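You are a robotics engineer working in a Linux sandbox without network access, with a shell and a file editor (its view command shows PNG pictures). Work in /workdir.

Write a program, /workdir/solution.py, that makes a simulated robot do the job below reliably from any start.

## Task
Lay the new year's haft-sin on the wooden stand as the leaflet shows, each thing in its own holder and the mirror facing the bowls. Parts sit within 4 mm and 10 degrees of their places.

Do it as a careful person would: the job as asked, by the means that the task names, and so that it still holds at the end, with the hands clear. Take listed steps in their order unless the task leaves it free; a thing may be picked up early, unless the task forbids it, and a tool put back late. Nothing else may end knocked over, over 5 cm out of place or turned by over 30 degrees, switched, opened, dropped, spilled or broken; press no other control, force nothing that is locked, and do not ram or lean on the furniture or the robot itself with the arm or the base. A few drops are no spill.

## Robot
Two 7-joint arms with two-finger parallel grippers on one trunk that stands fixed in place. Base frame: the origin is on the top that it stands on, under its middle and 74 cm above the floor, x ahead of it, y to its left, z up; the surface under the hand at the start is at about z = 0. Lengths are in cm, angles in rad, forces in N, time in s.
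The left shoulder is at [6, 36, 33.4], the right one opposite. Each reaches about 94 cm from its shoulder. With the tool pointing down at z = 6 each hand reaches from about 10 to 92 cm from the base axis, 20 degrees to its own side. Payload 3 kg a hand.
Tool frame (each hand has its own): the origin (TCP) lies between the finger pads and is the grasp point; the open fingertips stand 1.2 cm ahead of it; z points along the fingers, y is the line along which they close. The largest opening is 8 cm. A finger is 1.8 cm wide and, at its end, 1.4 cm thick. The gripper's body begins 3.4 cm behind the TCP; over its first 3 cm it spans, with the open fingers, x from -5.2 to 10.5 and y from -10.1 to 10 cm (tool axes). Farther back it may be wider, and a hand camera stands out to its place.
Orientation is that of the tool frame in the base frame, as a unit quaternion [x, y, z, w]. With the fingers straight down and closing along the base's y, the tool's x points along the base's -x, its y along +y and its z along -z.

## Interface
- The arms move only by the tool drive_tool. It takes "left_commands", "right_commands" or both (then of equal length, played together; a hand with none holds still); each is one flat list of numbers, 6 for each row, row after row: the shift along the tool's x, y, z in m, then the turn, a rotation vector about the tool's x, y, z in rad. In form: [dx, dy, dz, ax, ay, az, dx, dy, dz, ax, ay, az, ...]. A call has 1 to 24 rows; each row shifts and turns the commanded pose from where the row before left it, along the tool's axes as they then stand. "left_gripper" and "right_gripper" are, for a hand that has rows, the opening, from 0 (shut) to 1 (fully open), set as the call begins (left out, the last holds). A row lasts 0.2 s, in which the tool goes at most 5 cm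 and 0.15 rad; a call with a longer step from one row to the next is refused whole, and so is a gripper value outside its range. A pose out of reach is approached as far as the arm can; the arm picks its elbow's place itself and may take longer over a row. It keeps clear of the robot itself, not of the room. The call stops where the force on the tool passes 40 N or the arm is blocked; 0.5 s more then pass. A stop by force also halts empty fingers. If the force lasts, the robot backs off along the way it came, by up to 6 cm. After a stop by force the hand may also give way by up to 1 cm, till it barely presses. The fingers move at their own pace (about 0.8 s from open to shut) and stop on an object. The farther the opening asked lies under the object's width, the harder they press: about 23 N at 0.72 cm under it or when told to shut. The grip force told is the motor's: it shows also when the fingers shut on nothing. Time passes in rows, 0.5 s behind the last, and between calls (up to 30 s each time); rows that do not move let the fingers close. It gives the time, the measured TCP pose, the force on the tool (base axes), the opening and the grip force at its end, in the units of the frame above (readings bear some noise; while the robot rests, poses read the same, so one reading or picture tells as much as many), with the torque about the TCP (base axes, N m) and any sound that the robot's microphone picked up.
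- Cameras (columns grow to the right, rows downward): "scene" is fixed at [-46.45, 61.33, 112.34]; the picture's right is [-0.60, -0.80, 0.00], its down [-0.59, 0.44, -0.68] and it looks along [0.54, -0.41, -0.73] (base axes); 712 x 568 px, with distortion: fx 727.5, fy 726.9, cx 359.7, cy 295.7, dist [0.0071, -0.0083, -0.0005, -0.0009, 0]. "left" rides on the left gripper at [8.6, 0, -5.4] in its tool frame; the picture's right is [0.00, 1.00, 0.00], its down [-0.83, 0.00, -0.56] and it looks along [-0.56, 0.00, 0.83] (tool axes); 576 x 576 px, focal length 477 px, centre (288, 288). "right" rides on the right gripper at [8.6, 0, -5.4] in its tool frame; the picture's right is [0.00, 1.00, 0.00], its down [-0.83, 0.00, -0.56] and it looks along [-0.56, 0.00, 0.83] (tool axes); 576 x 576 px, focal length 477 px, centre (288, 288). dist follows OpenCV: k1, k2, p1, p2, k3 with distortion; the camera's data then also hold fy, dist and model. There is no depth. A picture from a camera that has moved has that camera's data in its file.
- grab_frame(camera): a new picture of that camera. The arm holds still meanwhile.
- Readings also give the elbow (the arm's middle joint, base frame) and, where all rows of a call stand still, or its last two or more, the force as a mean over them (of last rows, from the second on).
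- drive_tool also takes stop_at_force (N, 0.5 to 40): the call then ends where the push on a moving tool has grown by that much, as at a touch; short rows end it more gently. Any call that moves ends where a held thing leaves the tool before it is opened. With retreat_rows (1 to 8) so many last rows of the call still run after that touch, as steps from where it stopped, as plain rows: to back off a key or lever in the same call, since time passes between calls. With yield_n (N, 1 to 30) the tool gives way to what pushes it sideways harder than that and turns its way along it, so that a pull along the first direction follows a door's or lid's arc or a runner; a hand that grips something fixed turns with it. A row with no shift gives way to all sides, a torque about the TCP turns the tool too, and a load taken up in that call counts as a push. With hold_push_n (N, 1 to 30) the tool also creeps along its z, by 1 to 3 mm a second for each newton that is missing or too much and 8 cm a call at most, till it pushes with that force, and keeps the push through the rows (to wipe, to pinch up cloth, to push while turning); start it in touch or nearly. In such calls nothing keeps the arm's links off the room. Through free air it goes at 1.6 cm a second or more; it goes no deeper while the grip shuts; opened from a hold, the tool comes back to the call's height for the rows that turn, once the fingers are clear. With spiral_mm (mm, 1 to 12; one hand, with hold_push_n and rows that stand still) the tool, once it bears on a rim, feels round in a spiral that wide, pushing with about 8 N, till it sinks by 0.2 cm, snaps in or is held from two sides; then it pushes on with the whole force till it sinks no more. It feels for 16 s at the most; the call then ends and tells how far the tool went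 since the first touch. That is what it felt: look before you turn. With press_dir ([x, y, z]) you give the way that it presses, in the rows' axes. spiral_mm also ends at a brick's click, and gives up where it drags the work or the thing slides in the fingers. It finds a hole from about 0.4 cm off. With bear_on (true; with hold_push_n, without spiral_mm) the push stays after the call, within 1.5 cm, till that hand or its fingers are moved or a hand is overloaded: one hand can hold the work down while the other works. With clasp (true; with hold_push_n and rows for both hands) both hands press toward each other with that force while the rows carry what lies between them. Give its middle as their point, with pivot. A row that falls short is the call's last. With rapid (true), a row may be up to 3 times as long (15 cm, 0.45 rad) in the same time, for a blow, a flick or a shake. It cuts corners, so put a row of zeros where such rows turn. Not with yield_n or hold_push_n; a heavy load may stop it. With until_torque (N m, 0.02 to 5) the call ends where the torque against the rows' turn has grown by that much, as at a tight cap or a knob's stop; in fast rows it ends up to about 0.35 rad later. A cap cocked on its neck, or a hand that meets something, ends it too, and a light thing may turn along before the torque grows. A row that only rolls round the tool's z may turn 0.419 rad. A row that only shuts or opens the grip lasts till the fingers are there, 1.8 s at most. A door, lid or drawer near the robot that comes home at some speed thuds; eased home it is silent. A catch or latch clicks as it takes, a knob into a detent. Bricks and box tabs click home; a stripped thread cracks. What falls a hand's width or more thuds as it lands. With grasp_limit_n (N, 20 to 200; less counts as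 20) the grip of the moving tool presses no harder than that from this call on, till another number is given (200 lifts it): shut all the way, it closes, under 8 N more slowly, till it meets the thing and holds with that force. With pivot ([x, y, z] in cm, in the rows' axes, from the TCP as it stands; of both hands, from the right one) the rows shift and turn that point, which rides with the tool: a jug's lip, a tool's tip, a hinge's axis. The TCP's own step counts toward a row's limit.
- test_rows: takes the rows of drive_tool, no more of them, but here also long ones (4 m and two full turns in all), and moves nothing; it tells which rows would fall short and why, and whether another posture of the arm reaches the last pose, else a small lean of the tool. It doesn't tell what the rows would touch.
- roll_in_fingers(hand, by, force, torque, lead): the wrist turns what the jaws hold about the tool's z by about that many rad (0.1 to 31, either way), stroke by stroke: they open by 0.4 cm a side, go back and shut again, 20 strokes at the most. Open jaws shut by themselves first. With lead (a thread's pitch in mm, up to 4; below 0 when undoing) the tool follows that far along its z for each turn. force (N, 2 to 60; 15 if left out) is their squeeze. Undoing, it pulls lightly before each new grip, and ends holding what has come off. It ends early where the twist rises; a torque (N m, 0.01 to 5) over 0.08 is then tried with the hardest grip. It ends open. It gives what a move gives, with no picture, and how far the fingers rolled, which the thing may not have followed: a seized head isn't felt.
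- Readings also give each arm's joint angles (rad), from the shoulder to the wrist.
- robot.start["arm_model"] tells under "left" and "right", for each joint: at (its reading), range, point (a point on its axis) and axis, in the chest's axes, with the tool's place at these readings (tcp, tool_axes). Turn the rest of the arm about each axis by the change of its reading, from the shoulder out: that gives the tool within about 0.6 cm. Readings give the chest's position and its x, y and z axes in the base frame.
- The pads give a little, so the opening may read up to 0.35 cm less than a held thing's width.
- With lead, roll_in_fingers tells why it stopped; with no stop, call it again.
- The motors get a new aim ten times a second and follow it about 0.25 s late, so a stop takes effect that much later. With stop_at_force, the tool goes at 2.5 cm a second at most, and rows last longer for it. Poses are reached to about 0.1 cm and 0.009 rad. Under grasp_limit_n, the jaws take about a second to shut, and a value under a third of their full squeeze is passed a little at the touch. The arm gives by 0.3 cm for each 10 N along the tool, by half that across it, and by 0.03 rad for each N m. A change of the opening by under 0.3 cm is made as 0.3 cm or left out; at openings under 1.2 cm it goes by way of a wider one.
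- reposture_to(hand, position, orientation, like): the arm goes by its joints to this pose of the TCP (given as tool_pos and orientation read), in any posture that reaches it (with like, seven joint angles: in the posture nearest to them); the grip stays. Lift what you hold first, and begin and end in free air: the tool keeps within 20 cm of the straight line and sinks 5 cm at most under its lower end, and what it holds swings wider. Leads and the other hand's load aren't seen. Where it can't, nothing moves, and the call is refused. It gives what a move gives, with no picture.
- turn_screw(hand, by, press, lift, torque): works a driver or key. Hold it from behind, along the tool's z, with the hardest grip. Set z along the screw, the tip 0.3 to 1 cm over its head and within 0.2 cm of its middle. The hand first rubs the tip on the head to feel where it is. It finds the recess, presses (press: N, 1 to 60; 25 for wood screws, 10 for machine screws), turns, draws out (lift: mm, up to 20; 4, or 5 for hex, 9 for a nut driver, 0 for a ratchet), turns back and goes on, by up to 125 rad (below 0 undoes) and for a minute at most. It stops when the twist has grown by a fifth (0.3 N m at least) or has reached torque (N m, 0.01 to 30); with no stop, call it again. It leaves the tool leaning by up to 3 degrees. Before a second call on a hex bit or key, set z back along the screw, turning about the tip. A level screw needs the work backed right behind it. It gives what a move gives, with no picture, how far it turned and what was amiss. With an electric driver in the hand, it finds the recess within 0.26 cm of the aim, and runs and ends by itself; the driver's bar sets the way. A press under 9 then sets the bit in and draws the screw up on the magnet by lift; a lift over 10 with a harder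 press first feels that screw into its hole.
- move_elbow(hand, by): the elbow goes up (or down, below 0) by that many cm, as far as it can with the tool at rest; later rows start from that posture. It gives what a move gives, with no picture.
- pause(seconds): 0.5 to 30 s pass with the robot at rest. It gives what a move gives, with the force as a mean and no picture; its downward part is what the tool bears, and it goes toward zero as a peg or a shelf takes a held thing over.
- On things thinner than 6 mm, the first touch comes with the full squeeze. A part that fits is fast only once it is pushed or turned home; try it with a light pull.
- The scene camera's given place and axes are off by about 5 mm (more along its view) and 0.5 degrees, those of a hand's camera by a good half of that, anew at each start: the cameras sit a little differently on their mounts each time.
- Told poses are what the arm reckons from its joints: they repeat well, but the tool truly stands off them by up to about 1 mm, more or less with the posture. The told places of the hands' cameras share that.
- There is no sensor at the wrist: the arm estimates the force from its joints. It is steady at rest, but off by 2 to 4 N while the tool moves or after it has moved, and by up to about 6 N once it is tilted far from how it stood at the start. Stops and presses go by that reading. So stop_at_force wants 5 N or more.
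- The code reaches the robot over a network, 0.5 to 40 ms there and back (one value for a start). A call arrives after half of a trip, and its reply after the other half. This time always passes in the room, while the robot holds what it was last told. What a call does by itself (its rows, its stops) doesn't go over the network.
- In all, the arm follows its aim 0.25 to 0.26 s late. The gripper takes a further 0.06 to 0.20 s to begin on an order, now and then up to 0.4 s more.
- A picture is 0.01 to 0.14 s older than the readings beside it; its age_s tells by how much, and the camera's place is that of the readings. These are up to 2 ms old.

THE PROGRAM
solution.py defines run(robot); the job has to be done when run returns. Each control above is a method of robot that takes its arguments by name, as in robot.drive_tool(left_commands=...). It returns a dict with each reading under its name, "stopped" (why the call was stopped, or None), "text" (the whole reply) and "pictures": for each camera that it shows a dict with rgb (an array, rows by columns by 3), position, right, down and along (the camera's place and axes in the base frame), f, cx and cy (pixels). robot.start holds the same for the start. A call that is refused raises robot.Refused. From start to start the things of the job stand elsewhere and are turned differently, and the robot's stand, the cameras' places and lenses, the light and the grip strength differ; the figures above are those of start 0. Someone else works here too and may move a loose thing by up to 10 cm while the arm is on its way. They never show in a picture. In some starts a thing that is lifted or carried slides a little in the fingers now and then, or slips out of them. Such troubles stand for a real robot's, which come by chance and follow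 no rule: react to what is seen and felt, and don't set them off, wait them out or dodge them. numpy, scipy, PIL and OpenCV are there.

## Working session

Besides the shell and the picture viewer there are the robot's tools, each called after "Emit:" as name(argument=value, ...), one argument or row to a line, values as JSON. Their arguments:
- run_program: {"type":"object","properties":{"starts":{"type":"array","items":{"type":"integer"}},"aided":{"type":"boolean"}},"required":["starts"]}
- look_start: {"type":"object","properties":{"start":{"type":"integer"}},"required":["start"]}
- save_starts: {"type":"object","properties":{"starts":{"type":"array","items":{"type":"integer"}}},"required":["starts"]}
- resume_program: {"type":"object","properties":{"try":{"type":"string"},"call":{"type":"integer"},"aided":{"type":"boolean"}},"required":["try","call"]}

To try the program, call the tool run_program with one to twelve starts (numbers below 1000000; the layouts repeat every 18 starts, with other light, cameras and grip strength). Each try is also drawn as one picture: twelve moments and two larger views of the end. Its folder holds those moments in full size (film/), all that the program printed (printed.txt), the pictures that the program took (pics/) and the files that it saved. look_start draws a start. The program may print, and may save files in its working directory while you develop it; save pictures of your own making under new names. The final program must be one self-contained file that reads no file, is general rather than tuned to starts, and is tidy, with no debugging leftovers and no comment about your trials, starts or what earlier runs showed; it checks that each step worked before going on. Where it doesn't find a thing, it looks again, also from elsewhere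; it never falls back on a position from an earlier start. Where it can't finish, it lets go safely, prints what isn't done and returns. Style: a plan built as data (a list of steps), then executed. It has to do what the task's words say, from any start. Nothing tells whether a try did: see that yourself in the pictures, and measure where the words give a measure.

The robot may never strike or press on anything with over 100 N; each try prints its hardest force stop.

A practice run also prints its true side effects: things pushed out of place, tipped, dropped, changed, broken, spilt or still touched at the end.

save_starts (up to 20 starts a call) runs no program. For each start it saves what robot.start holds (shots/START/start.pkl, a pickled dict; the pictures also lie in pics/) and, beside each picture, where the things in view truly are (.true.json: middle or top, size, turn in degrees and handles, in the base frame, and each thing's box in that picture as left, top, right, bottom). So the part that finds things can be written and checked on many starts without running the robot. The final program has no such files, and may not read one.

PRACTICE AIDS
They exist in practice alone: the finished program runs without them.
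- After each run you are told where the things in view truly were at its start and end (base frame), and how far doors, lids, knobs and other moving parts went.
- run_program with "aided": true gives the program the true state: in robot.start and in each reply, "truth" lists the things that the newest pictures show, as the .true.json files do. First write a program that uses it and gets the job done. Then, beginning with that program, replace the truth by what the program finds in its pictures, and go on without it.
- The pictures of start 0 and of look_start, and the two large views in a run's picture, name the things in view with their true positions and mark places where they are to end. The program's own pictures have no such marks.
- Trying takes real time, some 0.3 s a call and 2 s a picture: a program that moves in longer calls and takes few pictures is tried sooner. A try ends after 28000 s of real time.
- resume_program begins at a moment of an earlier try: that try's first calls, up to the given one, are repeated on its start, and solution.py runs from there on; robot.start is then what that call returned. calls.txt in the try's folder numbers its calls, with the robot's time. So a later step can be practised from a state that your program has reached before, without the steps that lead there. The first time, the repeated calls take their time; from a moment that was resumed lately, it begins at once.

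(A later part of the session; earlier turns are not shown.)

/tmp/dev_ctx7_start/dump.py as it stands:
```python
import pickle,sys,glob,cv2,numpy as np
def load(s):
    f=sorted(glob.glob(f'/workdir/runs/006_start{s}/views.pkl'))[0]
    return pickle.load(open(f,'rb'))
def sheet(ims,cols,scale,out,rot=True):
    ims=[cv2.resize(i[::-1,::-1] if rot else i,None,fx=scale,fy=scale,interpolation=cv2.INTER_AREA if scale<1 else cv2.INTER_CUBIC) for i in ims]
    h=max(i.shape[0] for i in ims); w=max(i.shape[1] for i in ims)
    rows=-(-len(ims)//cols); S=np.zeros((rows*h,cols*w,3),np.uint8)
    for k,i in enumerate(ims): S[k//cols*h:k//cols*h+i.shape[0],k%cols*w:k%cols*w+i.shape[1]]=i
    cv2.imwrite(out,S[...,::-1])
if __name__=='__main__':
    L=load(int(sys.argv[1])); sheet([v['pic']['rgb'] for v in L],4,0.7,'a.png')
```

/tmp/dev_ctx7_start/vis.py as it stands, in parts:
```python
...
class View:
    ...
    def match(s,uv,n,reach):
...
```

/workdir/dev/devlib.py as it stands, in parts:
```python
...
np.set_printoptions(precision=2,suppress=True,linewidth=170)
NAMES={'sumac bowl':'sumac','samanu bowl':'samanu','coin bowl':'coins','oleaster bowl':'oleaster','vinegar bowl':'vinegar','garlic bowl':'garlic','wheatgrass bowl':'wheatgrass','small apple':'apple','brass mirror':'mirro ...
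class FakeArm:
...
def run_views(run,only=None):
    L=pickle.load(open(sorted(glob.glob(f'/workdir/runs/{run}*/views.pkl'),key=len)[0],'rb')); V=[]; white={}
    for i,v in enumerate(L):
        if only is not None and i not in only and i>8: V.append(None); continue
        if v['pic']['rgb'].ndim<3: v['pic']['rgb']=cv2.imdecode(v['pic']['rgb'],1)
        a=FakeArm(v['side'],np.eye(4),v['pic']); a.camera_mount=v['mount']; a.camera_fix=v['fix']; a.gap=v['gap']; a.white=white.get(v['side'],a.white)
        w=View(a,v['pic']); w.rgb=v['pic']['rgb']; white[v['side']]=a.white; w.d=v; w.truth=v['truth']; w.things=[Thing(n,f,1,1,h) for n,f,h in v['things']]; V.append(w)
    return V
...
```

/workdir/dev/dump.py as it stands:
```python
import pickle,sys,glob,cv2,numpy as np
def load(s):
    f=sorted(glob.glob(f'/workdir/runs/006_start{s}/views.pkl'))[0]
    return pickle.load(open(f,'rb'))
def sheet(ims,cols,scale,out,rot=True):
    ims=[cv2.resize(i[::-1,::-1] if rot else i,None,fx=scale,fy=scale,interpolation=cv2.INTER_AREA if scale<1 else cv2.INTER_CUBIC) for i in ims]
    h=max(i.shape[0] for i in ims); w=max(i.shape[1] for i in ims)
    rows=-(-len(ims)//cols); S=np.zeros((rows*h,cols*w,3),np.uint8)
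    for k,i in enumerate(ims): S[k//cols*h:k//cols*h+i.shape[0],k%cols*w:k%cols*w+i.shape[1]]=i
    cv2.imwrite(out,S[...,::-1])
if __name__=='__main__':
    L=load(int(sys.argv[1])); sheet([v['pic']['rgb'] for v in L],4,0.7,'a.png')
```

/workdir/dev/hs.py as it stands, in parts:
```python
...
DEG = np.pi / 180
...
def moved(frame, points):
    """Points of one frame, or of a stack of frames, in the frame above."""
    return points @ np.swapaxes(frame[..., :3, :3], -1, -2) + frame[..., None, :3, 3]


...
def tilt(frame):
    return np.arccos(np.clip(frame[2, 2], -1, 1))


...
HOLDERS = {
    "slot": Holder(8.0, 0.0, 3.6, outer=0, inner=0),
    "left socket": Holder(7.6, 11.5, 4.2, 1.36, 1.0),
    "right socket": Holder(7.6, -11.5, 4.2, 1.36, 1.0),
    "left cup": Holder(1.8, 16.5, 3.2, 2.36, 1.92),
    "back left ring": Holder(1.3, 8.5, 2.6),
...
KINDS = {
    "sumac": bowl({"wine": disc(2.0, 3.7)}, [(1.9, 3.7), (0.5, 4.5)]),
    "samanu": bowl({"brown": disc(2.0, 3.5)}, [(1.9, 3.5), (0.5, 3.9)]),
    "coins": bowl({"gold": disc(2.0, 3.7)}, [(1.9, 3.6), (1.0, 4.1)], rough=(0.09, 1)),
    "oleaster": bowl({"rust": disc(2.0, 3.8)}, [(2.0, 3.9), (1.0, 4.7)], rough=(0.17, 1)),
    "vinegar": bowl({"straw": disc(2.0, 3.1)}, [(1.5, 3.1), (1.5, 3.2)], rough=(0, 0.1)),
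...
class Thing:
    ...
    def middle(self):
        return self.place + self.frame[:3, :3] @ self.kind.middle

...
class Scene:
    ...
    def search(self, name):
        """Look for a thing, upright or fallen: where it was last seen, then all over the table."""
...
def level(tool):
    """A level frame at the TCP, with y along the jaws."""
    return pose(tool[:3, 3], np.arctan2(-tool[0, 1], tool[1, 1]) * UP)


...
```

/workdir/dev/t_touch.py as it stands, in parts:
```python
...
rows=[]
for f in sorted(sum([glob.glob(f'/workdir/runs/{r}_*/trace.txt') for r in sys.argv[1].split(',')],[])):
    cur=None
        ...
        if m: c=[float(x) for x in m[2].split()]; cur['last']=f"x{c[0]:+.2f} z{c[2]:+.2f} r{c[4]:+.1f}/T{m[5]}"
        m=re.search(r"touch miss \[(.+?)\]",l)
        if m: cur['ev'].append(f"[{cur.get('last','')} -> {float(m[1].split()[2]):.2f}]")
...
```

```bash
cd /workdir/dev && export OMP_NUM_THREADS=1 OPENBLAS_NUM_THREADS=1 && cat > t_touch2.py <<'E'
from devlib import *
import re
rows=[]
for f in sorted(sum([glob.glob(f'/workdir/runs/{r}_*/trace.txt') for r in sys.argv[1].split(',')],[])):
    L=pickle.load(open(f.replace('trace.txt','views.pkl'),'rb')); v=None
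    S=[t for w in L[:30] for t in w['truth'] if t['name']=='wooden stand'][0]['centre']
    for l in open(f):
        m=re.match(r"LAY (.+?) (slot|left .*|right .*|back .*|\w+ front ring) t",l)
        if m: name,holder=m[1],m[2]; k=0
        m=re.match(r"   v\[(\d+).*sight_in_hand",l)
        if m: v=int(m[1])
        m=re.search(r"touch miss \[(.+?)\]",l)
        if m and v is not None:
            miss=np.array([float(x) for x in m[1].split()]); w=L[v]; v=None
            fs=[x for x in w['fits'] if x[1]==name]; st=[x for x in w['fits'] if x[1]=='stand'][-1][3]
            h=HOLDERS[holder]; ge=moved(st,np.array([[h.x,h.y,1.8]]))[0]; gt=np.array([S[0]+h.x,S[1]+h.y,1.8])
            tr=[t for t in w['truth'] if NAMES.get(t['name'])==name]
            if not tr: continue
            t=min(tr,key=lambda t:np.linalg.norm(np.array(t['centre'])-gt)); R=level(w['tool'])[:3,:3]
            mid=lambda F:moved(F,KINDS[name].middle[None])[0]
            c=np.array(t['centre']); lean=np.arcsin(-w['tool'][2,0])/DEG
            rows.append(dict(run=f.split('/')[3][1:].replace('_start','s'),name=name,k=k,lean=lean,side=w['side'][0],pri=(mid(fs[0][2])-c)@R,post=(mid(fs[-1][3])-c)@R,goal=(ge-gt)@R,miss=miss@R,tt=t['tilt'],et=tilt(fs[-1][3])/DEG)); k+=1
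pickle.dump(rows,open('touch.pkl','wb'))
for r in sorted(rows,key=lambda r:r['miss'][2]):
    if KINDS[r['name']].bands and 'egg' not in r['name'] and r['name']!='wheatgrass':
        off=-(r['post']-r['goal'])+r['miss']
        print(f"{r['run']:6} {r['name'][:4]} k{r['k']} {r['side']}{r['lean']:4.0f} pri",r['pri'][:2],'post',r['post'][:2],'goal',r['goal'][:2],'miss',r['miss'],'OFF',off[:2],'%.2f'%np.hypot(*off[:2]),'T',r['tt'],'%.0f'%r['et'])
E
python t_touch2.py 024,025
```

```text
25s12  coin k0 r -12 pri [-0.    0.01] post [0.16 0.  ] goal [ 0.02 -0.  ] miss [ 0.07 -0.04 -0.2 ] OFF [-0.07 -0.05] 0.09 T 0 1
24s0   vine k0 r -24 pri [-0.05 -0.02] post [-0.01 -0.03] goal [-0.03  0.03] miss [ 0.02  0.03 -0.12] OFF [0.   0.09] 0.09 T 1 1
24s10  coin k0 l   0 pri [ 0.06 -0.03] post [ 0.17 -0.03] goal [-0.03 -0.03] miss [ 0.06  0.02 -0.1 ] OFF [-0.13  0.03] 0.14 T 0 1
24s11  suma k0 l -24 pri [0.07 0.  ] post [0.12 0.  ] goal [ 0.08 -0.01] miss [ 0.01  0.06 -0.09] OFF [-0.03  0.04] 0.05 T 0 1
25s9   vine k0 r -24 pri [-0.05  0.01] post [ 0.01 -0.01] goal [-0.01  0.02] miss [ 0.04  0.05 -0.06] OFF [0.01 0.08] 0.08 T 0 0
25s9   olea k0 r -24 pri [-0.09  0.02] post [-0.    0.01] goal [0.01 0.02] miss [ 0.06  0.02 -0.05] OFF [0.07 0.02] 0.07 T 1 1
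24s8   garl k0 r -48 pri [-0.05 -0.1 ] post [ 0.03 -0.14] goal [ 0.03 -0.07] miss [-0.01  0.02 -0.04] OFF [-0.01  0.08] 0.08 T 0 2
24s11  olea k0 l -24 pri [0.06 0.05] post [0.07 0.06] goal [0.   0.02] miss [ 0.08  0.01 -0.03] OFF [ 0.01 -0.03] 0.03 T 1 0
24s7   olea k0 l  -0 pri [ 0.14 -0.08] post [ 0.23 -0.08] goal [ 0.1  -0.03] miss [ 0.03  0.01 -0.03] OFF [-0.09  0.06] 0.11 T 0 1
25s13  suma k0 r -24 pri [-0.07 -0.  ] post [-0.05 -0.01] goal [-0.03  0.02] miss [-0.03  0.02 -0.03] OFF [-0.01  0.05] 0.05 T 0 1
24s11  vine k0 r -36 pri [-0.12  0.02] post [-0.02 -0.  ] goal [-0.06 -0.04] miss [ 0.    0.   -0.02] OFF [-0.04 -0.04] 0.06 T 0 1
25s12  suma k0 l -24 pri [-0.07 -0.09] post [ 0.07 -0.1 ] goal [ 0.04 -0.06] miss [ 0.08  0.03 -0.02] OFF [0.05 0.06] 0.08 T 1 1
24s11  garl k0 r -48 pri [-0.04  0.04] post [0.07 0.03] goal [0.07 0.01] miss [ 0.06 -0.01  0.  ] OFF [ 0.06 -0.04] 0.07 T 0 0
25s14  vine k0 l  -0 pri [ 0.05 -0.08] post [ 0.05 -0.09] goal [-0.06 -0.05] miss [ 0.05 -0.04  0.  ] OFF [-0.06 -0.01] 0.06 T 1 0
24s0   coin k0 l -36 pri [-0.02 -0.08] post [ 0.06 -0.06] goal [-0.07 -0.01] miss [0.09 0.01 0.01] OFF [-0.04  0.06] 0.07 T 0 2
24s0   sama k0 l -24 pri [0.1  0.01] post [0.09 0.02] goal [0.03 0.04] miss [ 0.1  -0.04  0.01] OFF [ 0.03 -0.02] 0.04 T 0 1
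24s7   garl k0 r -24 pri [-0.09 -0.  ] post [-0.03 -0.01] goal [-0.04 -0.06] miss [0.05 0.02 0.02] OFF [ 0.04 -0.03] 0.05 T 0 1
24s7   suma k1 r -24 pri [-0.09  0.01] post [0.45 0.17] goal [-0.01 -0.01] miss [0.05 0.03 0.02] OFF [-0.41 -0.14] 0.43 T 1 8
24s10  olea k0 l -48 pri [-0.02  0.03] post [0.   0.04] goal [ 0.04 -0.01] miss [-0.04  0.07  0.04] OFF [-0.    0.02] 0.02 T 1 2
24s0   olea k0 l -12 pri [-0.02 -0.01] post [-0.05 -0.  ] goal [-0.11 -0.03] miss [0.01 0.   0.04] OFF [-0.05 -0.02] 0.06 T 0 1
25s12  vine k0 r -60 pri [-0.19 -0.06] post [-0.06 -0.04] goal [ 0.   -0.09] miss [0.02 0.01 0.04] OFF [ 0.08 -0.04] 0.09 T 0 1
24s10  vine k0 l -24 pri [-0.04 -0.02] post [-0.   -0.02] goal [0.04 0.01] miss [-0.04 -0.01  0.05] OFF [-0.    0.03] 0.03 T 1 1
24s0   garl k0 l   0 pri [-0.05 -0.01] post [-0.04 -0.01] goal [-0.1  -0.02] miss [0.05 0.03 0.06] OFF [-0.02  0.03] 0.04 T 0 1
25s12  garl k0 r -36 pri [-0.07 -0.11] post [ 0.01 -0.11] goal [ 0.03 -0.03] miss [-0.04 -0.09  0.08] OFF [-0.02 -0.01] 0.02 T 0 1
25s13  sama k0 r -12 pri [ 0.01 -0.02] post [ 0.01 -0.02] goal [-0.01 -0.01] miss [0.03 0.04 0.08] OFF [0.   0.05] 0.05 T 0 0
24s7   vine k0 l -24 pri [0.03 0.05] post [0.04 0.06] goal [ 0.03 -0.  ] miss [-0.01  0.01  0.09] OFF [-0.02 -0.05] 0.05 T 1 1
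24s9   garl k0 r   0 pri [-0.11  0.03] post [-0.07  0.03] goal [-0.07  0.02] miss [-0.02  0.05  0.09] OFF [-0.03  0.04] 0.05 T 0 0
25s14  sama k0 l -12 pri [-0.06  0.06] post [-0.04  0.05] goal [-0.05  0.05] miss [-0.02 -0.03  0.09] OFF [-0.03 -0.02] 0.04 T 0 1
25s9   suma k0 r -25 pri [-0.06  0.05] post [-0.06  0.05] goal [-0.06  0.04] miss [-0.04 -0.    0.09] OFF [-0.04 -0.01] 0.04 T 0 1
25s9   garl k0 r   0 pri [-0.08  0.03] post [-0.05  0.03] goal [-0.07  0.02] miss [-0.01  0.03  0.1 ] OFF [-0.03  0.02] 0.03 T 0 1
24s0   suma k1 l -37 pri [ 0.41 -0.09] post [ 0.11 -0.09] goal [ 0.11 -0.03] miss [0.03 0.01 0.11] OFF [0.03 0.07] 0.08 T 6 7
24s10  garl k0 r -24 pri [-0.22 -0.05] post [-0.05 -0.05] goal [-0.01 -0.07] miss [0.05 0.05 0.11] OFF [0.09 0.03] 0.09 T 1 2
24s11  sama k0 r -24 pri [0.01 0.03] post [0.03 0.02] goal [ 0.05 -0.  ] miss [ 0.03 -0.    0.12] OFF [ 0.05 -0.03] 0.05 T 0 0
25s9   coin k1 l   1 pri [-0.1 -0.1] post [ 0.03 -0.06] goal [-0.11 -0.09] miss [-0.01 -0.01  0.14] OFF [-0.16 -0.04] 0.16 T 1 2
24s10  suma k0 l  24 pri [0.32 0.02] post [0.04 0.03] goal [-0.05 -0.02] miss [ 0.03 -0.06  0.15] OFF [-0.06 -0.11] 0.12 T 1 3
25s12  sama k0 r  -0 pri [ 0.15 -0.12] post [ 0.02 -0.12] goal [ 0.02 -0.07] miss [-0.05 -0.03  0.16] OFF [-0.05  0.02] 0.06 T 0 1
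25s14  coin k1 l  24 pri [0.38 0.11] post [0.89 0.08] goal [0.03 0.08] miss [-0.03  0.06  0.17] OFF [-0.89  0.05] 0.89 T 1 7
25s9   sama k1 l  24 pri [ 0.09 -0.09] post [-0.14 -0.12] goal [-0.1  -0.14] miss [-0.05  0.    0.17] OFF [-0.01 -0.02] 0.03 T 0 1
25s14  garl k0 r -24 pri [ 0.18 -0.08] post [ 0.17 -0.08] goal [ 0.14 -0.11] miss [ 0.05 -0.05  0.18] OFF [ 0.01 -0.08] 0.08 T 0 0
25s13  olea k1 r  12 pri [0.07 0.03] post [-0.09 -0.02] goal [ 0.01 -0.04] miss [-0.07  0.07  0.3 ] OFF [0.03 0.05] 0.06 T 1 0
24s10  sama k0 l -48 pri [-0.01  0.  ] post [0.3  0.01] goal [ 0.03 -0.03] miss [ 0.07 -0.04  0.31] OFF [-0.2  -0.08] 0.22 T 0 1
25s8   garl k0 r -48 pri [-0.02 -0.04] post [ 0.21 -0.04] goal [ 0.02 -0.07] miss [-0.03 -0.08  0.31] OFF [-0.21 -0.11] 0.24 T 1 5
25s13  coin k0 l -24 pri [ 0.04 -0.02] post [ 0.05 -0.02] goal [-0.03  0.03] miss [0.04 0.06 0.38] OFF [-0.04  0.1 ] 0.11 T 0 0
25s12  olea k0 r -36 pri [-0.04 -0.04] post [ 0.07 -0.  ] goal [ 0.02 -0.06] miss [-0.01 -0.03  0.39] OFF [-0.07 -0.1 ] 0.12 T 0 1
24s0   suma k0 l -36 pri [0.42 0.  ] post [0.31 0.  ] goal [ 0.1  -0.03] miss [ 0.01 -0.06  0.47] OFF [-0.21 -0.09] 0.23 T 5 1
24s7   suma k0 r -24 pri [-0.1   0.03] post [-0.03  0.03] goal [-0.03  0.01] miss [-0.01  0.09  0.47] OFF [-0.01  0.08] 0.08 T 0 1
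25s13  olea k0 l -36 pri [-0.05  0.  ] post [-0.01 -0.  ] goal [-0.03 -0.03] miss [ 0.01 -0.01  0.48] OFF [-0.01 -0.04] 0.04 T 0 1
25s15  garl k1 r -38 pri [-0.09  0.07] post [-0.08  0.06] goal [-0.05  0.02] miss [ 0.09 -0.07  0.49] OFF [ 0.11 -0.11] 0.16 T 5 6
25s9   coin k0 l   0 pri [-0.07 -0.12] post [ 0.08 -0.13] goal [-0.1  -0.08] miss [ 0.1  -0.01  0.49] OFF [-0.08  0.03] 0.09 T 0 1
25s14  suma k0 r -24 pri [-0.11  0.01] post [-0.13  0.02] goal [-0.15  0.11] miss [-0.03 -0.01  0.52] OFF [-0.06  0.08] 0.10 T 1 1
24s7   sama k0 r -24 pri [-0.21 -0.02] post [-0.06 -0.04] goal [-0.06 -0.02] miss [-0.02 -0.03  0.53] OFF [-0.02 -0.01] 0.03 T 2 2
25s15  garl k0 r -36 pri [-0.08  0.05] post [0.03 0.05] goal [-0.08  0.03] miss [ 0.12 -0.01  0.53] OFF [ 0.02 -0.03] 0.04 T 2 2
24s7   sama k1 r -22 pri [-0.16  0.04] post [0.89 0.23] goal [-0.07 -0.02] miss [-0.01 -0.03  0.54] OFF [-0.96 -0.27] 1.00 T 0 20
25s14  olea k0 r -12 pri [0.13 0.13] post [0.17 0.13] goal [0.2  0.03] miss [ 0.   -0.01  0.56] OFF [ 0.03 -0.11] 0.12 T 1 1
25s13  garl k0 l -36 pri [-0.1  -0.04] post [ 0.12 -0.05] goal [-0.02 -0.03] miss [0.06 0.01 0.57] OFF [-0.07  0.02] 0.08 T 4 3
25s14  suma k1 r -24 pri [-0.05  0.06] post [-0.07  0.06] goal [-0.15  0.13] miss [-0.    0.05  0.57] OFF [-0.08  0.11] 0.14 T 0 1
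25s13  vine k0 l   0 pri [-0.02 -0.06] post [ 0.12 -0.08] goal [-0.03 -0.03] miss [ 0.04 -0.03  0.58] OFF [-0.12  0.02] 0.12 T 1 0
24s11  coin k0 l   0 pri [0.22 0.07] post [0.06 0.1 ] goal [0.08 0.01] miss [0.06 0.01 0.6 ] OFF [ 0.08 -0.08] 0.11 T 0 1
25s13  garl k1 l -39 pri [-0.18 -0.07] post [ 0.02 -0.06] goal [-0.01 -0.03] miss [ 0.05 -0.03  0.6 ] OFF [ 0.01 -0.01] 0.01 T 6 3
25s13  vine k1 l   1 pri [-0.08 -0.06] post [-0.04 -0.02] goal [-0.05 -0.02] miss [0.01 0.01 0.63] OFF [-0.01  0.01] 0.01 T 1 1
25s9   sama k0 l  24 pri [ 0.07 -0.1 ] post [-0.14 -0.13] goal [-0.1  -0.14] miss [-0.03 -0.02  0.63] OFF [ 0.01 -0.02] 0.02 T 0 1
25s14  coin k0 l  24 pri [0.4  0.11] post [-0.11  0.12] goal [0.02 0.08] miss [-0.06 -0.04  0.72] OFF [ 0.07 -0.08] 0.11 T 1 1
25s8   garl k1 l  -0 pri [-0.1   0.06] post [0.04 0.  ] goal [0.  0.1] miss [-0.09 -0.05  0.78] OFF [-0.13  0.04] 0.13 T 10 1
24s7   coin k0 l  36 pri [ 0.18 -0.04] post [-0.16 -0.01] goal [ 0.04 -0.  ] miss [-0.08 -0.09  0.79] OFF [ 0.12 -0.08] 0.14 T 0 1
25s14  olea k1 r -11 pri [0.13 0.1 ] post [0.16 0.14] goal [0.19 0.01] miss [0.08 0.03 0.8 ] OFF [ 0.11 -0.1 ] 0.15 T 0 1
24s11  coin k1 l  -0 pri [ 0.2  -0.02] post [-0.05 -0.05] goal [0.07 0.  ] miss [-0.02  0.08  0.83] OFF [0.1  0.13] 0.16 T 1 0
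24s7   coin k1 l  36 pri [ 0.19 -0.  ] post [-0.14  0.03] goal [0.04 0.  ] miss [0.09 0.03 0.84] OFF [0.28 0.  ] 0.28 T 0 1
25s13  olea k0 r  12 pri [-0.03  0.  ] post [-0.21 -0.03] goal [-0.   -0.04] miss [ 0.01 -0.01  0.87] OFF [ 0.22 -0.02] 0.22 T 2 1
25s8   garl k0 l   2 pri [-0.14 -0.  ] post [-0.07 -0.06] goal [-0.01  0.1 ] miss [ 0.06 -0.03  0.9 ] OFF [0.12 0.12] 0.17 T 10 2
25s13  olea k1 l -38 pri [-0.07 -0.  ] post [0.05 0.03] goal [-0.05 -0.03] miss [0.03 0.02 0.93] OFF [-0.06 -0.03] 0.07 T 2 4
```

```bash
cd /workdir/dev && export OMP_NUM_THREADS=1 OPENBLAS_NUM_THREADS=1 && python t_touch2.py 021,022,024,025 >/dev/null; python - <<'E'
import pickle,numpy as np
np.set_printoptions(precision=2,suppress=True,linewidth=170)
R=pickle.load(open('touch.pkl','rb'))
print(len(R))
for r in R:
    if r['k']==0 and (np.linalg.norm(r['pri']-r['goal'])>.27 or r['tt']>2 or np.linalg.norm(r['post']-r['goal'])>.3): print(f"{r['run']:6} {r['name'][:6]:6} {r['side']}{r['lean']:4.0f} pri",r['pri']-r['goal'],'post',r['post']-r['goal'],'miss %.2f'%r['miss'][2],'T',r['tt'],'%.0f'%r['et'])
for n in ('mirror','candle','apple','egg'):
    Q=[r for r in R if n in r['name'] and r['k']==0]
    print(n,len(Q),'first-touch misses',np.sort([r['miss'][2] for r in Q]))
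    print('  pri',np.mean([r['pri']-r['goal'] for r in Q],0),np.std([r['pri']-r['goal'] for r in Q],0),'post',np.mean([r['post']-r['goal'] for r in Q],0),np.std([r['post']-r['goal'] for r in Q],0))
E
```

```text
177
24s0   yellow l   0 pri [ 0.07 -0.02 -0.08] post [ 0.19 -0.04 -0.16] miss -0.11 T 3 4
24s0   sumac  l -36 pri [ 0.32  0.03 -0.22] post [ 0.21  0.03 -0.11] miss 0.47 T 5 1
24s10  samanu l -48 pri [-0.04  0.03 -0.01] post [ 0.27  0.04 -0.21] miss 0.31 T 0 1
24s10  sumac  l  24 pri [0.37 0.04 0.02] post [0.09 0.05 0.12] miss 0.15 T 1 3
24s7   wheatg l -59 pri [-0.06 -0.08 -0.67] post [ 0.61 -0.02 -0.24] miss 0.47 T 3 2
24s7   wheatg l -58 pri [ 0.07  0.02 -0.08] post [ 0.4   0.09 -0.06] miss 0.66 T 2 1
25s12  apple  l -36 pri [ 0.36 -0.04  0.01] post [-0.01 -0.01 -0.07] miss -0.01 T 4 1
25s12  blue e l   1 pri [0.08 0.03 0.02] post [ 0.05 -0.01 -0.03] miss -0.02 T 3 4
25s13  garlic l -36 pri [-0.08 -0.01  0.13] post [ 0.14 -0.01 -0.02] miss 0.57 T 4 3
25s13  oleast r  12 pri [-0.03  0.05  0.12] post [-0.21  0.01  0.31] miss 0.87 T 2 1
25s14  coins  l  24 pri [0.39 0.03 0.05] post [-0.13  0.04  0.26] miss 0.72 T 1 1
25s8   garlic r -48 pri [-0.04  0.03  0.07] post [ 0.18  0.03 -0.24] miss 0.31 T 1 5
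25s8   garlic l   2 pri [-0.13 -0.1   0.42] post [-0.06 -0.16  0.27] miss 0.90 T 10 2
25s8   mirror r   0 pri [ 0.27 -0.03  0.06] post [0.06 0.04 0.18] miss 1.91 T 0 1
mirror 16 first-touch misses [-0.18 -0.16 -0.11 -0.1  -0.01  0.02  0.02  0.03  0.04  0.04  0.07  0.08  0.1   1.82  1.87  1.91]
  pri [ 0.06 -0.01  0.01] [0.12 0.03 0.05] post [-0.01 -0.01 -0.02] [0.04 0.04 0.12]
candle 24 first-touch misses [0.   0.   0.04 0.05 0.05 0.07 0.07 0.07 0.07 0.08 0.08 0.08 0.08 0.08 0.08 0.09 0.11 0.13 0.13 0.13 0.15 0.15 0.21 2.14]
  pri [-0.04 -0.01  0.08] [0.08 0.03 0.05] post [-0.03 -0.01  0.15] [0.05 0.03 0.07]
apple 12 first-touch misses [-0.24 -0.23 -0.17 -0.17 -0.16 -0.11 -0.08 -0.04 -0.01  0.04  0.38  0.48]
  pri [ 0.08 -0.01 -0.02] [0.13 0.03 0.04] post [ 0.05 -0.01 -0.13] [0.07 0.03 0.1 ]
egg 16 first-touch misses [-0.11 -0.09 -0.06 -0.04 -0.04 -0.03 -0.02 -0.02  0.    0.01  0.04  0.04  0.05  0.05  0.08  0.18]
  pri [ 0.02 -0.01 -0.04] [0.07 0.03 0.05] post [ 0.04 -0.01 -0.04] [0.07 0.04 0.08]Traceback (most recent call last):
  File "/workdir/dev/t_touch2.py", line 15, in <module>
    fs=[x for x in w['fits'] if x[1]==name]; st=[x for x in w['fits'] if x[1]=='stand'][-1][3]
                                                ~~~~~~~~~~~~~~~~~~~~~~~~~~~~~~~~~~~~~~~^^^^
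IndexError: list index out of range
```

Emit:
run_program(
  starts=[12,15],
  aided=true,
)

```text
start 12: the program ran to its end; ended at 837 s after 548 calls; force stops 1, the hardest at 40 N; side effects: none; picture: runs/026_start12/film.png
truly, at the start (base frame, cm): sumac bowl middle [32.4, -35.2, 2.3], turned -35.0 degrees; samanu bowl middle [29.3, 29.1, 2.0], turned -13.0 degrees; coin bowl middle [38.7, -46.6, 2.0], turned 133.0 degrees; oleaster bowl middle [9.9, 8.1, 2.4], turned 2.0 degrees; garlic bowl middle [16.8, -20.5, 2.9], turned 62.0 degrees; wheatgrass bowl middle [10.1, -1.2, 4.4], turned -75.0 degrees; small apple middle [32.4, 43.1, 2.6], turned -139.0 degrees; brass mirror middle [55.1, 20.1, 9.1], turned -111.0 degrees; red taper candle middle [54.7, 27.3, 6.3], turned -111.0 degrees; blue wooden egg middle [28.1, -25.6, 2.7], turned 16.0 degrees; red taper candle middle [50.0, 15.2, 6.3], turned -111.0 degrees; yellow wooden egg middle [49.9, -21.3, 2.7], turned 15.0 degrees; leaflet middle [65.9, -22.5, 13.3], turned -88.0 degrees; egg rest middle [43.0, -31.5, 1.0], turned -90.0 degrees; candle holder middle [53.5, 20.8, 1.4], turned -111.0 degrees; wooden stand middle [33.2, 0.0, 2.1], turned -90.0 degrees
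truly, at the end (base frame, cm): sumac bowl middle [27.5, 15.8, 4.1], turned 23.0 degrees; samanu bowl middle [29.3, 29.1, 2.0], turned -13.0 degrees; coin bowl middle [25.8, -0.5, 4.2], turned -120.0 degrees; oleaster bowl middle [9.9, 8.1, 2.4], turned 2.0 degrees; vinegar bowl middle [27.3, -16.2, 3.6], turned 4.0 degrees; garlic bowl middle [34.4, 8.3, 4.7], turned 61.0 degrees; wheatgrass bowl middle [31.6, 3.8, 4.7], turned -144.0 degrees; small apple middle [32.4, 43.1, 2.6], turned -139.0 degrees; brass mirror middle [55.1, 20.1, 9.1], turned -111.0 degrees; red taper candle middle [54.7, 27.3, 6.3], turned -111.0 degrees; blue wooden egg middle [28.1, -25.6, 2.7], turned 16.0 degrees; red taper candle middle [50.0, 15.2, 6.3], turned -111.0 degrees; yellow wooden egg middle [49.9, -21.3, 2.7], turned 15.0 degrees; egg rest middle [43.0, -31.5, 1.0], turned -90.0 degrees; wooden stand middle [33.1, -0.3, 2.1], turned -90.0 degrees; leaflet middle [65.9, -22.5, 13.3], turned -88.0 degrees

start 15: the program ran to its end; ended at 566 s after 376 calls; force stops 0; side effects: none; picture: runs/026_start15/film.png
truly, at the start (base frame, cm): sumac bowl middle [10.9, -21.0, 2.3], turned 44.0 degrees; samanu bowl middle [31.1, 35.7, 2.0], turned -138.0 degrees; coin bowl middle [17.1, -45.8, 2.0], turned -99.0 degrees; oleaster bowl middle [11.4, 13.5, 2.4], turned -44.0 degrees; vinegar bowl middle [39.1, -57.7, 1.8], turned 149.0 degrees; garlic bowl middle [32.4, -46.4, 2.9], turned 164.0 degrees; wheatgrass bowl middle [48.7, 38.5, 4.4], turned -36.0 degrees; small apple middle [56.4, 14.5, 2.6], turned 45.0 degrees; brass mirror middle [43.2, 20.7, 9.1], turned -103.0 degrees; red taper candle middle [41.7, 27.7, 6.3], turned -103.0 degrees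; blue wooden egg middle [48.9, -37.0, 2.7], turned 50.0 degrees; red taper candle middle [38.8, 15.1, 6.3], turned -103.0 degrees; yellow wooden egg middle [49.1, -24.1, 2.7], turned -63.0 degrees; leaflet middle [64.4, -33.7, 13.3], turned -89.0 degrees; wooden stand middle [33.2, -10.0, 2.1], turned -90.0 degrees; candle holder middle [41.4, 21.1, 1.4], turned -103.0 degrees
truly, at the end (base frame, cm): sumac bowl middle [27.2, 6.1, 4.1], turned -12.0 degrees; samanu bowl middle [31.1, 35.7, 2.0], turned -138.0 degrees; oleaster bowl middle [11.4, 13.5, 2.4], turned -44.0 degrees; vinegar bowl middle [37.9, -59.5, 2.2], turned 152.0 degrees; garlic bowl middle [34.2, -1.6, 4.7], turned -119.0 degrees; brass mirror middle [43.2, 20.7, 9.1], turned -103.0 degrees; red taper candle middle [41.7, 27.7, 6.3], turned -103.0 degrees; blue wooden egg middle [48.9, -37.0, 2.7], turned 50.0 degrees; red taper candle middle [38.8, 15.1, 6.3], turned -103.0 degrees; yellow wooden egg middle [49.1, -24.1, 2.7], turned -63.0 degrees
```

```bash
cd /workdir/runs; grep -E "^X|TROUBLE|stopped|sits |DROP" 026_start12/trace.txt | grep -v "^   v" | sed 's/X  *//; s/\[ */[/g; s/  */ /g; s/stride 0.1 //' | cut -c1-260
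```

```text
garlic lean -36 force 21.3
start true-prior [0.05 0.04 0.03] tilt 0 fit [0.08 0.02 -0.08 0.16 0.83 -0. ] stand ([33.2, 0.0, 2.1], -90.0)
 stopped drive_tool stopped in row 13 (left hand): the force on the tool changed by as much as was asked; the commanded pose now lies on the row's line, as far along as t
touch [0. 0.] before [0.01 0.07 1.19] at [-0.03 0.05 0.07] F [0.75 -0.27 1.1 ] T [-0.11 0.21 0.11]
after ring 0.00 true-prior [-0.01 0.01 0.05] tilt 0 fit [0.05 0.03 -0.08 0.14 0.75 0. ] stand ([33.2, 0.0, 2.1], -90.0)
 stopped drive_tool stopped in row 7 (left hand): the force on the tool changed by as much as was asked; the commanded pose now lies on the row's line, as far along as th
touch [0.13 0.03] before [0.09 0.02 1.11] at [0.13 0.01 0.6 ] F [-0.79 1.35 1.3 ] T [-0.14 0.06 0.14]
 stopped drive_tool stopped in row 13 (left hand): the force on the tool changed by as much as was asked; the commanded pose now lies on the row's line, as far along as t
touch [0.03 0.13] before [0.02 0.06 1.05] at [-0.02 0.07 0.08] F [0.28 1.39 3.2 ] T [0.11 -0.05 0.19]
 stopped drive_tool stopped in row 13 (left hand): the force on the tool changed by as much as was asked; the commanded pose now lies on the row's line, as far along as t
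touch [-0.09 0.09] before [-0.15 0.13 1.06] at [-0.19 0.08 0.12] F [0.3 0.53 2.1 ] T [0. -0.09 0.06]
 stopped drive_tool stopped in row 13 (left hand): the force on the tool changed by as much as was asked; the commanded pose now lies on the row's line, as far along as t
touch [-0.13 -0.03] before [-0.07 -0.05 1.16] at [-0.14 -0.1 0.11] F [0.71 0.81 3.2 ] T [-0.22 0.04 0.04]
 stopped drive_tool stopped in row 7 (left hand): the force on the tool changed by as much as was asked; the commanded pose now lies on the row's line, as far along as th
touch [-0.03 -0.13] before [-0.1 -0.08 1.03] at [-0.08 -0.12 0.6 ] F [0.62 0.84 1.2 ] T [-0.08 0.17 -0.09]
 stopped drive_tool stopped in row 7 (left hand): the force on the tool changed by as much as was asked; the commanded pose now lies on the row's line, as far along as th
touch [0.09 -0.09] before [0.08 -0.1 1.1 ] at [0.01 -0.11 0.59] F [0.12 0.91 1.5 ] T [-0. 0.38 0.08]
after ring 0.13 true-prior [0.12 -0.03 -0.01] tilt 2 fit [0.08 0.03 -0.07 -0.07 -1.16 -0. ] stand ([33.2, 0.0, 2.1], -90.0)
 stopped drive_tool stopped in row 7 (left hand): the force on the tool changed by as much as was asked; the commanded pose now lies on the row's line, as far along as th
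touch [0.23 0.13] before [0.29 0.12 1.1 ] at [0.26 0.1 0.69] F [-1.3 2.59 1.7 ] T [-0.28 -0.03 0.21]
 stopped drive_tool stopped in row 7 (left hand): the force on the tool changed by as much as was asked; the commanded pose now lies on the row's line, as far along as th
touch [0. 0.26] before [-0.05 0.3 1.06] at [0.03 0.16 0.65] F [-1.12 0.72 1.5 ] T [-0.11 0.03 0.12]
 stopped drive_tool stopped in row 9 (left hand): the force on the tool changed by as much as was asked; the commanded pose now lies on the row's line, as far along as th
touch [-0.22 0.13] before [-0.2 0.13 1.09] at [-0.26 0.11 0.56] F [-0.54 1.15 0.2 ] T [-0.13 -0.02 0.02]
 stopped drive_tool stopped in row 7 (left hand): the force on the tool changed by as much as was asked; the commanded pose now lies on the row's line, as far along as th
touch [-0.23 -0.13] before [-0.23 -0.19 1.09] at [-0.24 -0.17 0.64] F [0.94 1.15 1.6 ] T [-0.23 -0.02 -0.11]
 stopped drive_tool stopped in row 7 (left hand): the force on the tool changed by as much as was asked; the commanded pose now lies on the row's line, as far along as th
touch [-0. -0.26] before [0.01 -0.26 1.09] at [-0.02 -0.26 0.7 ] F [-0.48 1.02 1.2 ] T [-0.22 0.11 0.23]
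 stopped drive_tool stopped in row 7 (left hand): the force on the tool changed by as much as was asked; the commanded pose now lies on the row's line, as far along as th
touch [0.22 -0.13] before [0.25 -0.15 1.1 ] at [0.19 -0.13 0.7 ] F [0.18 -0.38 2. ] T [0.05 0.1 -0.12]
after ring 0.26 true-prior [0.04 0.06 -0.02] tilt 4 fit [0.06 0.01 -0.05 -0.15 -1.69 -0. ] stand ([33.2, 0.0, 2.1], -90.0)
 sits True garlic off [-0.01 -0.02 0. ] tilt 0.6 q1.00
wheatgrass lean -58 force 21.0
start true-prior [0.11 0. 0.05] tilt 0 fit [0. 0. 0. 0. 0. 0.] stand ([33.2, 0.0, 2.1], -90.0)
 stopped drive_tool stopped in row 10 (right hand): the force on the tool changed by as much as was asked; the commanded pose now lies on the row's line, as far along as 
touch [0.25 0. ] before [0.22 -0.04 1.12] at [0.15 0.08 0.38] F [-0.64 0.64 -0.3 ] T [-0.07 0.11 0.07]
 stopped drive_tool stopped in row 1 (right hand): it sank and bears again, or is held from two sides; the commanded pose is now the measured one
spiral 3 at [0.12 0.07 -0.1 ] t 251.5 stopped stopped in row 1 (right hand): it sank and bears again, or is held from two sides; the commanded pose is now the measured one | ['the right tool went since the first touch: [-0.04, 0.07, -0.52]']
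after true-prior [0.12 -0.01 -0.02] tilt 0 fit [0. 0. 0. 0. -0. 0.] stand ([33.2, 0.0, 2.1], -90.0)
 stopped drive_tool stopped in row 14 (right hand): the force on the tool changed by as much as was asked; the commanded pose now lies on the row's line, as far along as 
touch [0. 0.25] before [0.07 0.22 1.02] at [-0.02 0.2 -0.1 ] F [0.5 -0.65 1.1 ] T [0.15 0.16 -0.02]
 stopped drive_tool stopped in row 1 (right hand): it sank and bears again, or is held from two sides; the commanded pose is now the measured one
spiral 3 at [-0.31 0.07 -0.02] t 267.1 stopped stopped in row 1 (right hand): it sank and bears again, or is held from two sides; the commanded pose is now the measured one | ['the right tool went since the first touch: [-0.29, 0.18, 0.09]']
after true-prior [0.05 0.01 0.01] tilt 5 fit [-0. -0. 0. -0. 0. -0.] stand ([33.2, 0.0, 2.1], -90.0)
 stopped drive_tool stopped in row 14 (right hand): the force on the tool changed by as much as was asked; the commanded pose now lies on the row's line, as far along as 
touch [-0.25 0. ] before [-0.29 0.03 1.14] at [-0.26 0.02 -0.01] F [-0.43 -1.19 0.8 ] T [0.06 0.18 -0.03]
spiral 6 at [-0.69 0.14 -0.04] t 291.2 stopped None | ['the right tool went since the first touch: [-0.17, 0.43, -0.02]']
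after true-prior [-0.01 0.02 0.12] tilt 14 fit [0. 0. 0. -0. -0. 0.] stand ([33.2, -0.2, 2.1], -90.0)
 stopped drive_tool stopped in row 11 (right hand): the force on the tool changed by as much as was asked; the commanded pose now lies on the row's line, as far along as 
touch [0. -0.3] before [-0.04 -0.32 1.09] at [-0.05 -0.3 0.34] F [0.07 -0.56 0.7 ] T [0.09 0.21 0.06]
spiral 6 at [-0.55 -0.16 -0.13] t 315.1 stopped None | ['the right tool went since the first touch: [-0.2, 0.44, -0.48]']
after true-prior [-0.19 0.01 0.21] tilt 25 fit [-0. -0. 0. 0. -0. -0.] stand ([33.1, -0.3, 2.1], -90.0)
 sits False wheatgrass off [-0.23 0.42 0. ] tilt 1.7 q0.00
 sits False wheatgrass off [0.03 0.45 -0.71] tilt 8.5 q0.00
coins lean 0 force 21.6
start true-prior [-0.07 0.02 -0.02] tilt 0 fit [0.01 -0.04 -0.03 0.7 0.28 -0. ] stand ([33.1, -0.3, 2.1], -90.0)
 stopped drive_tool stopped in row 8 (right hand): the force on the tool changed by as much as was asked; the commanded pose now lies on the row's line, as far along as t
touch [0.25 0. ] before [0.31 0.07 1.1 ] at [0.31 0.05 0.63] F [-0.6 0.73 0.8 ] T [-0.11 -0.08 -0.09]
 stopped drive_tool stopped in row 1 (right hand): it sank and bears again, or is held from two sides; the commanded pose is now the measured one
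spiral 3 at [0.37 0.3 -0.09] t 462.5 stopped stopped in row 1 (right hand): it sank and bears again, or is held from two sides; the commanded pose is now the measured one | ['the right tool went since the first touch: [0.06, -0.24, -0.7]']
after true-prior [-0.07 -0.01 -0.02] tilt 0 fit [0.1 -0.03 -0.04 0.83 -0.49 0. ] stand ([33.1, -0.3, 2.1], -90.0)
 stopped drive_tool stopped in row 8 (right hand): the force on the tool changed by as much as was asked; the commanded pose now lies on the row's line, as far along as t
touch [0. 0.25] before [-0.03 0.2 1.08] at [-0.03 0.23 0.61] F [-1.12 0.47 1.1 ] T [-0.18 -0.28 0.01]
 stopped drive_tool stopped in row 1 (right hand): it sank and bears again, or is held from two sides; the commanded pose is now the measured one
spiral 3 at [0.25 0.34 -0.1 ] t 473.8 stopped stopped in row 1 (right hand): it sank and bears again, or is held from two sides; the commanded pose is now the measured one | ['the right tool went since the first touch: [-0.19, -0.24, -0.71]']
after true-prior [-0.12 0.05 -0.01] tilt 0 fit [0.01 -0.05 -0.02 0.46 -0.05 0. ] stand ([33.1, -0.3, 2.1], -90.0)
 stopped drive_tool stopped in row 7 (right hand): the force on the tool changed by as much as was asked; the commanded pose now lies on the row's line, as far along as t
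touch [-0.25 0. ] before [-0.27 -0.01 1.04] at [-0.21 -0. 0.59] F [-1.47 1.04 1.6 ] T [-0.13 -0.13 -0.02]
 stopped drive_tool stopped in row 1 (right hand): it sank and bears again, or is held from two sides; the commanded pose is now the measured one
spiral 6 at [0.25 0.34 -0.17] t 488.0 stopped stopped in row 1 (right hand): it sank and bears again, or is held from two sides; the commanded pose is now the measured one | ['the right tool went since the first touch: [-0.2, -0.55, -0.78]']
after true-prior [-0.11 0.06 0.06] tilt 0 fit [0.19 -0.05 -0.05 -0.13 -0.31 0. ] stand ([33.1, -0.3, 2.1], -90.0)
 stopped drive_tool stopped in row 9 (right hand): the force on the tool changed by as much as was asked; the commanded pose now lies on the row's line, as far along as t
touch [0. -0.3] before [0.03 -0.29 1.13] at [-0.03 -0.37 0.49] F [-1.47 0.1 1.1 ] T [-0.1 -0.15 -0.14]
 stopped drive_tool stopped in row 1 (right hand): it sank and bears again, or is held from two sides; the commanded pose is now the measured one
spiral 6 at [0.37 0.37 -0.34] t 509.0 stopped stopped in row 1 (right hand): it sank and bears again, or is held from two sides; the commanded pose is now the measured one | ['the right tool went since the first touch: [0.05, -0.8, -0.84]']
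after true-prior [-0.11 0.05 0.23] tilt 0 fit [0.17 -0.09 0.04 -0.07 3.05 -0. ] stand ([33.1, -0.3, 2.1], -90.0)
 sits False coins off [0.01 0.3 0. ] tilt 0.9 q0.07
 sits False coins off [-0.63 -0.19 -0.35] tilt 3.2 q0.72
sumac lean -24 force 21.1
start true-prior [-0.03 -0.05 -0.04] tilt 0 fit [0.06 -0.01 0.01 0.65 0.87 -0. ] stand ([33.1, -0.3, 2.1], -90.0)
 stopped drive_tool stopped in row 9 (right hand): the force on the tool changed by as much as was asked; the commanded pose now lies on the row's line, as far along as t
touch [0. 0.] before [-0.04 0.03 1.08] at [-0.03 -0.04 0.58] F [0.87 -1.82 -0.1 ] T [0.1 0.28 -0.06]
after ring 0.00 true-prior [0.05 -0.03 0. ] tilt 0 fit [0.05 -0.03 -0. 0.6 0.88 -0. ] stand ([33.1, -0.3, 2.1], -90.0)
 stopped drive_tool stopped in row 8 (right hand): the force on the tool changed by as much as was asked; the commanded pose now lies on the row's line, as far along as t
touch [0.13 0.03] before [0.07 0.02 1.18] at [0.09 0.04 0.66] F [0.67 -0.99 0.2 ] T [0.01 0.03 -0.17]
 stopped drive_tool stopped in row 6 (right hand): the force on the tool changed by as much as was asked; the commanded pose now lies on the row's line, as far along as t
touch [0.03 0.13] before [0.05 0.13 1.14] at [0.02 0.13 0.65] F [0.49 -1.97 0.1 ] T [0.14 0.06 -0.12]
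 stopped drive_tool stopped in row 8 (right hand): the force on the tool changed by as much as was asked; the commanded pose now lies on the row's line, as far along as t
touch [-0.09 0.09] before [-0.14 0.13 1.09] at [-0.13 0.11 0.59] F [1.51 -1.51 1.1 ] T [0.11 0.2 0.02]
 stopped drive_tool stopped in row 9 (right hand): the force on the tool changed by as much as was asked; the commanded pose now lies on the row's line, as far along as t
touch [-0.13 -0.03] before [-0.1 0.06 1.03] at [-0.15 -0. 0.54] F [1.82 -2.15 1. ] T [0.15 0.14 -0.14]
 stopped drive_tool stopped in row 10 (right hand): the force on the tool changed by as much as was asked; the commanded pose now lies on the row's line, as far along as 
touch [-0.03 -0.13] before [-0.04 -0.13 1.14] at [-0.09 -0.13 0.49] F [1.23 -1.1 0.5 ] T [0.16 0.18 -0.09]
 stopped drive_tool stopped in row 8 (right hand): the force on the tool changed by as much as was asked; the commanded pose now lies on the row's line, as far along as t
touch [0.09 -0.09] before [0.16 -0.12 1.18] at [0.08 -0.14 0.62] F [1.98 -1.32 1.5 ] T [0.08 0.25 0.17]
after ring 0.13 true-prior [0.01 -0.04 -0.02] tilt 0 fit [0.05 -0.05 -0.05 0.03 1.12 -0. ] stand ([33.1, -0.3, 2.1], -90.0)
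 stopped drive_tool stopped in row 8 (right hand): the force on the tool changed by as much as was asked; the commanded pose now lies on the row's line, as far along as t
touch [0.23 0.13] before [0.22 0.09 1.12] at [0.29 0.14 0.67] F [1.48 -1.29 1.4 ] T [0.2 0.13 -0.12]
 stopped drive_tool stopped in row 8 (right hand): the force on the tool changed by as much as was asked; the commanded pose now lies on the row's line, as far along as t
touch [0. 0.26] before [-0.01 0.26 1.14] at [-0.02 0.24 0.65] F [1.79 -1.93 1.5 ] T [0.12 0.35 -0.08]
 stopped drive_tool stopped in row 9 (right hand): the force on the tool changed by as much as was asked; the commanded pose now lies on the row's line, as far along as t
touch [-0.22 0.13] before [-0.22 0.14 1.08] at [-0.18 0.1 0.53] F [1.16 -2.24 0.9 ] T [0.23 0.18 -0.07]
 stopped drive_tool stopped in row 16 (right hand): the force on the tool changed by as much as was asked; the commanded pose now lies on the row's line, as far along as 
touch [-0.23 -0.13] before [-0.21 -0.19 1.14] at [-0.17 -0.15 -0.06] F [0.98 -0.55 0.1 ] T [0.1 0.05 0.02]
 stopped drive_tool stopped in row 9 (right hand): the force on the tool changed by as much as was asked; the commanded pose now lies on the row's line, as far along as t
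touch [-0. -0.26] before [-0.06 -0.29 1.13] at [-0.04 -0.21 0.53] F [0.59 -0.69 0.8 ] T [0.16 0.11 0.02]
 stopped drive_tool stopped in row 8 (right hand): the force on the tool changed by as much as was asked; the commanded pose now lies on the row's line, as far along as t
touch [0.22 -0.13] before [0.24 -0.14 1.15] at [0.2 -0.11 0.65] F [0.98 -1.63 0.6 ] T [0.07 0.09 -0.15]
after ring 0.26 true-prior [-0.04 0.03 -0.02] tilt 0 fit [0.06 0.01 -0.05 0.01 1.17 -0. ] stand ([33.1, -0.3, 2.1], -90.0)
 TROUBLE the left arm refused a move: it found no way there; nothing moved t 696.5 call 454
 TROUBLE the left arm refused a move: it found no way there; nothing moved t 698.9 call 456
 sits False sumac off [-0.03 -0.32 0. ] tilt 0.8 q1.00
 sits True sumac off [0.04 0.05 0.12] tilt 1.6 q1.00
vinegar lean -60 force 20.9
start true-prior [0.12 -0.04 -0.02] tilt 0 fit [0.14 -0.06 -0.28 -0.12 -0.82 0. ] stand ([33.1, -0.3, 2.1], -90.0)
 stopped drive_tool stopped in row 9 (right hand): the force on the tool changed by as much as was asked; the commanded pose now lies on the row's line, as far along as t
touch [0.25 0. ] before [0.26 -0.02 1.11] at [0.18 0.08 0.48] F [-0.53 -0.35 0.7 ] T [0.01 0.17 -0.04]
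 stopped drive_tool stopped in row 1 (right hand): it sank and bears again, or is held from two sides; the commanded pose is now the measured one
spiral 3 at [-0.05 0.18 -0.05] t 792.5 stopped stopped in row 1 (right hand): it sank and bears again, or is held from two sides; the commanded pose is now the measured one | ['the right tool went since the first touch: [-0.05, 0.2, -0.47]']
after true-prior [0.07 -0.02 0. ] tilt 0 fit [0.17 -0.08 -0.27 -0.14 -0.35 0. ] stand ([33.1, -0.3, 2.1], -90.0)
 stopped drive_tool stopped in row 9 (right hand): the force on the tool changed by as much as was asked; the commanded pose now lies on the row's line, as far along as t
touch [0. 0.25] before [0.01 0.26 1.16] at [0.02 0.24 0.46] F [-0.56 -1.21 0.2 ] T [-0.01 0.06 -0.18]
 stopped drive_tool stopped in row 1 (right hand): it sank and bears again, or is held from two sides; the commanded pose is now the measured one
spiral 3 at [0.01 0.2 -0.07] t 801.8 stopped stopped in row 1 (right hand): it sank and bears again, or is held from two sides; the commanded pose is now the measured one | ['the right tool went since the first touch: [-0.02, -0.02, -0.52]']
after true-prior [0.16 -0.03 0.02] tilt 0 fit [0.12 -0.03 0.07 -0.18 4. 0. ] stand ([33.1, -0.3, 2.1], -90.0)
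 stopped drive_tool stopped in row 9 (right hand): the force on the tool changed by as much as was asked; the commanded pose now lies on the row's line, as far along as t
touch [-0.25 0. ] before [-0.28 -0.04 1.15] at [-0.2 0.01 0.56] F [-0.04 -1.36 0.3 ] T [0.06 0.16 -0.24]
 stopped drive_tool stopped in row 1 (right hand): it sank and bears again, or is held from two sides; the commanded pose is now the measured one
spiral 6 at [-0.07 0.01 -0.06] t 811.0 stopped stopped in row 1 (right hand): it sank and bears again, or is held from two sides; the commanded pose is now the measured one | ['the right tool went since the first touch: [0.1, -0.09, -0.61]']
after true-prior [0.12 0. 0.01] tilt 0 fit [0.13 -0.04 0.07 -0.21 3.68 -0. ] stand ([33.1, -0.3, 2.1], -90.0)
 stopped drive_tool stopped in row 7 (right hand): the force on the tool changed by as much as was asked; the commanded pose now lies on the row's line, as far along as t
touch [0. -0.3] before [0. -0.26 1.07] at [-0.06 -0.31 0.64] F [-0.5 -1.13 1.4 ] T [0.05 0.19 -0.09]
 stopped drive_tool stopped in row 1 (right hand): it sank and bears again, or is held from two sides; the commanded pose is now the measured one
spiral 6 at [-0.08 0.01 -0.08] t 822.0 stopped stopped in row 1 (right hand): it sank and bears again, or is held from two sides; the commanded pose is now the measured one | ['the right tool went since the first touch: [0.23, 0.21, -0.7]']
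after true-prior [0.13 -0.01 0.03] tilt 0 fit [0.13 -0.04 0.08 -0.25 3.8 0. ] stand ([33.1, -0.3, 2.1], -90.0)
 sits True vinegar off [-0.13 0.14 0. ] tilt 1.4 q1.00
```

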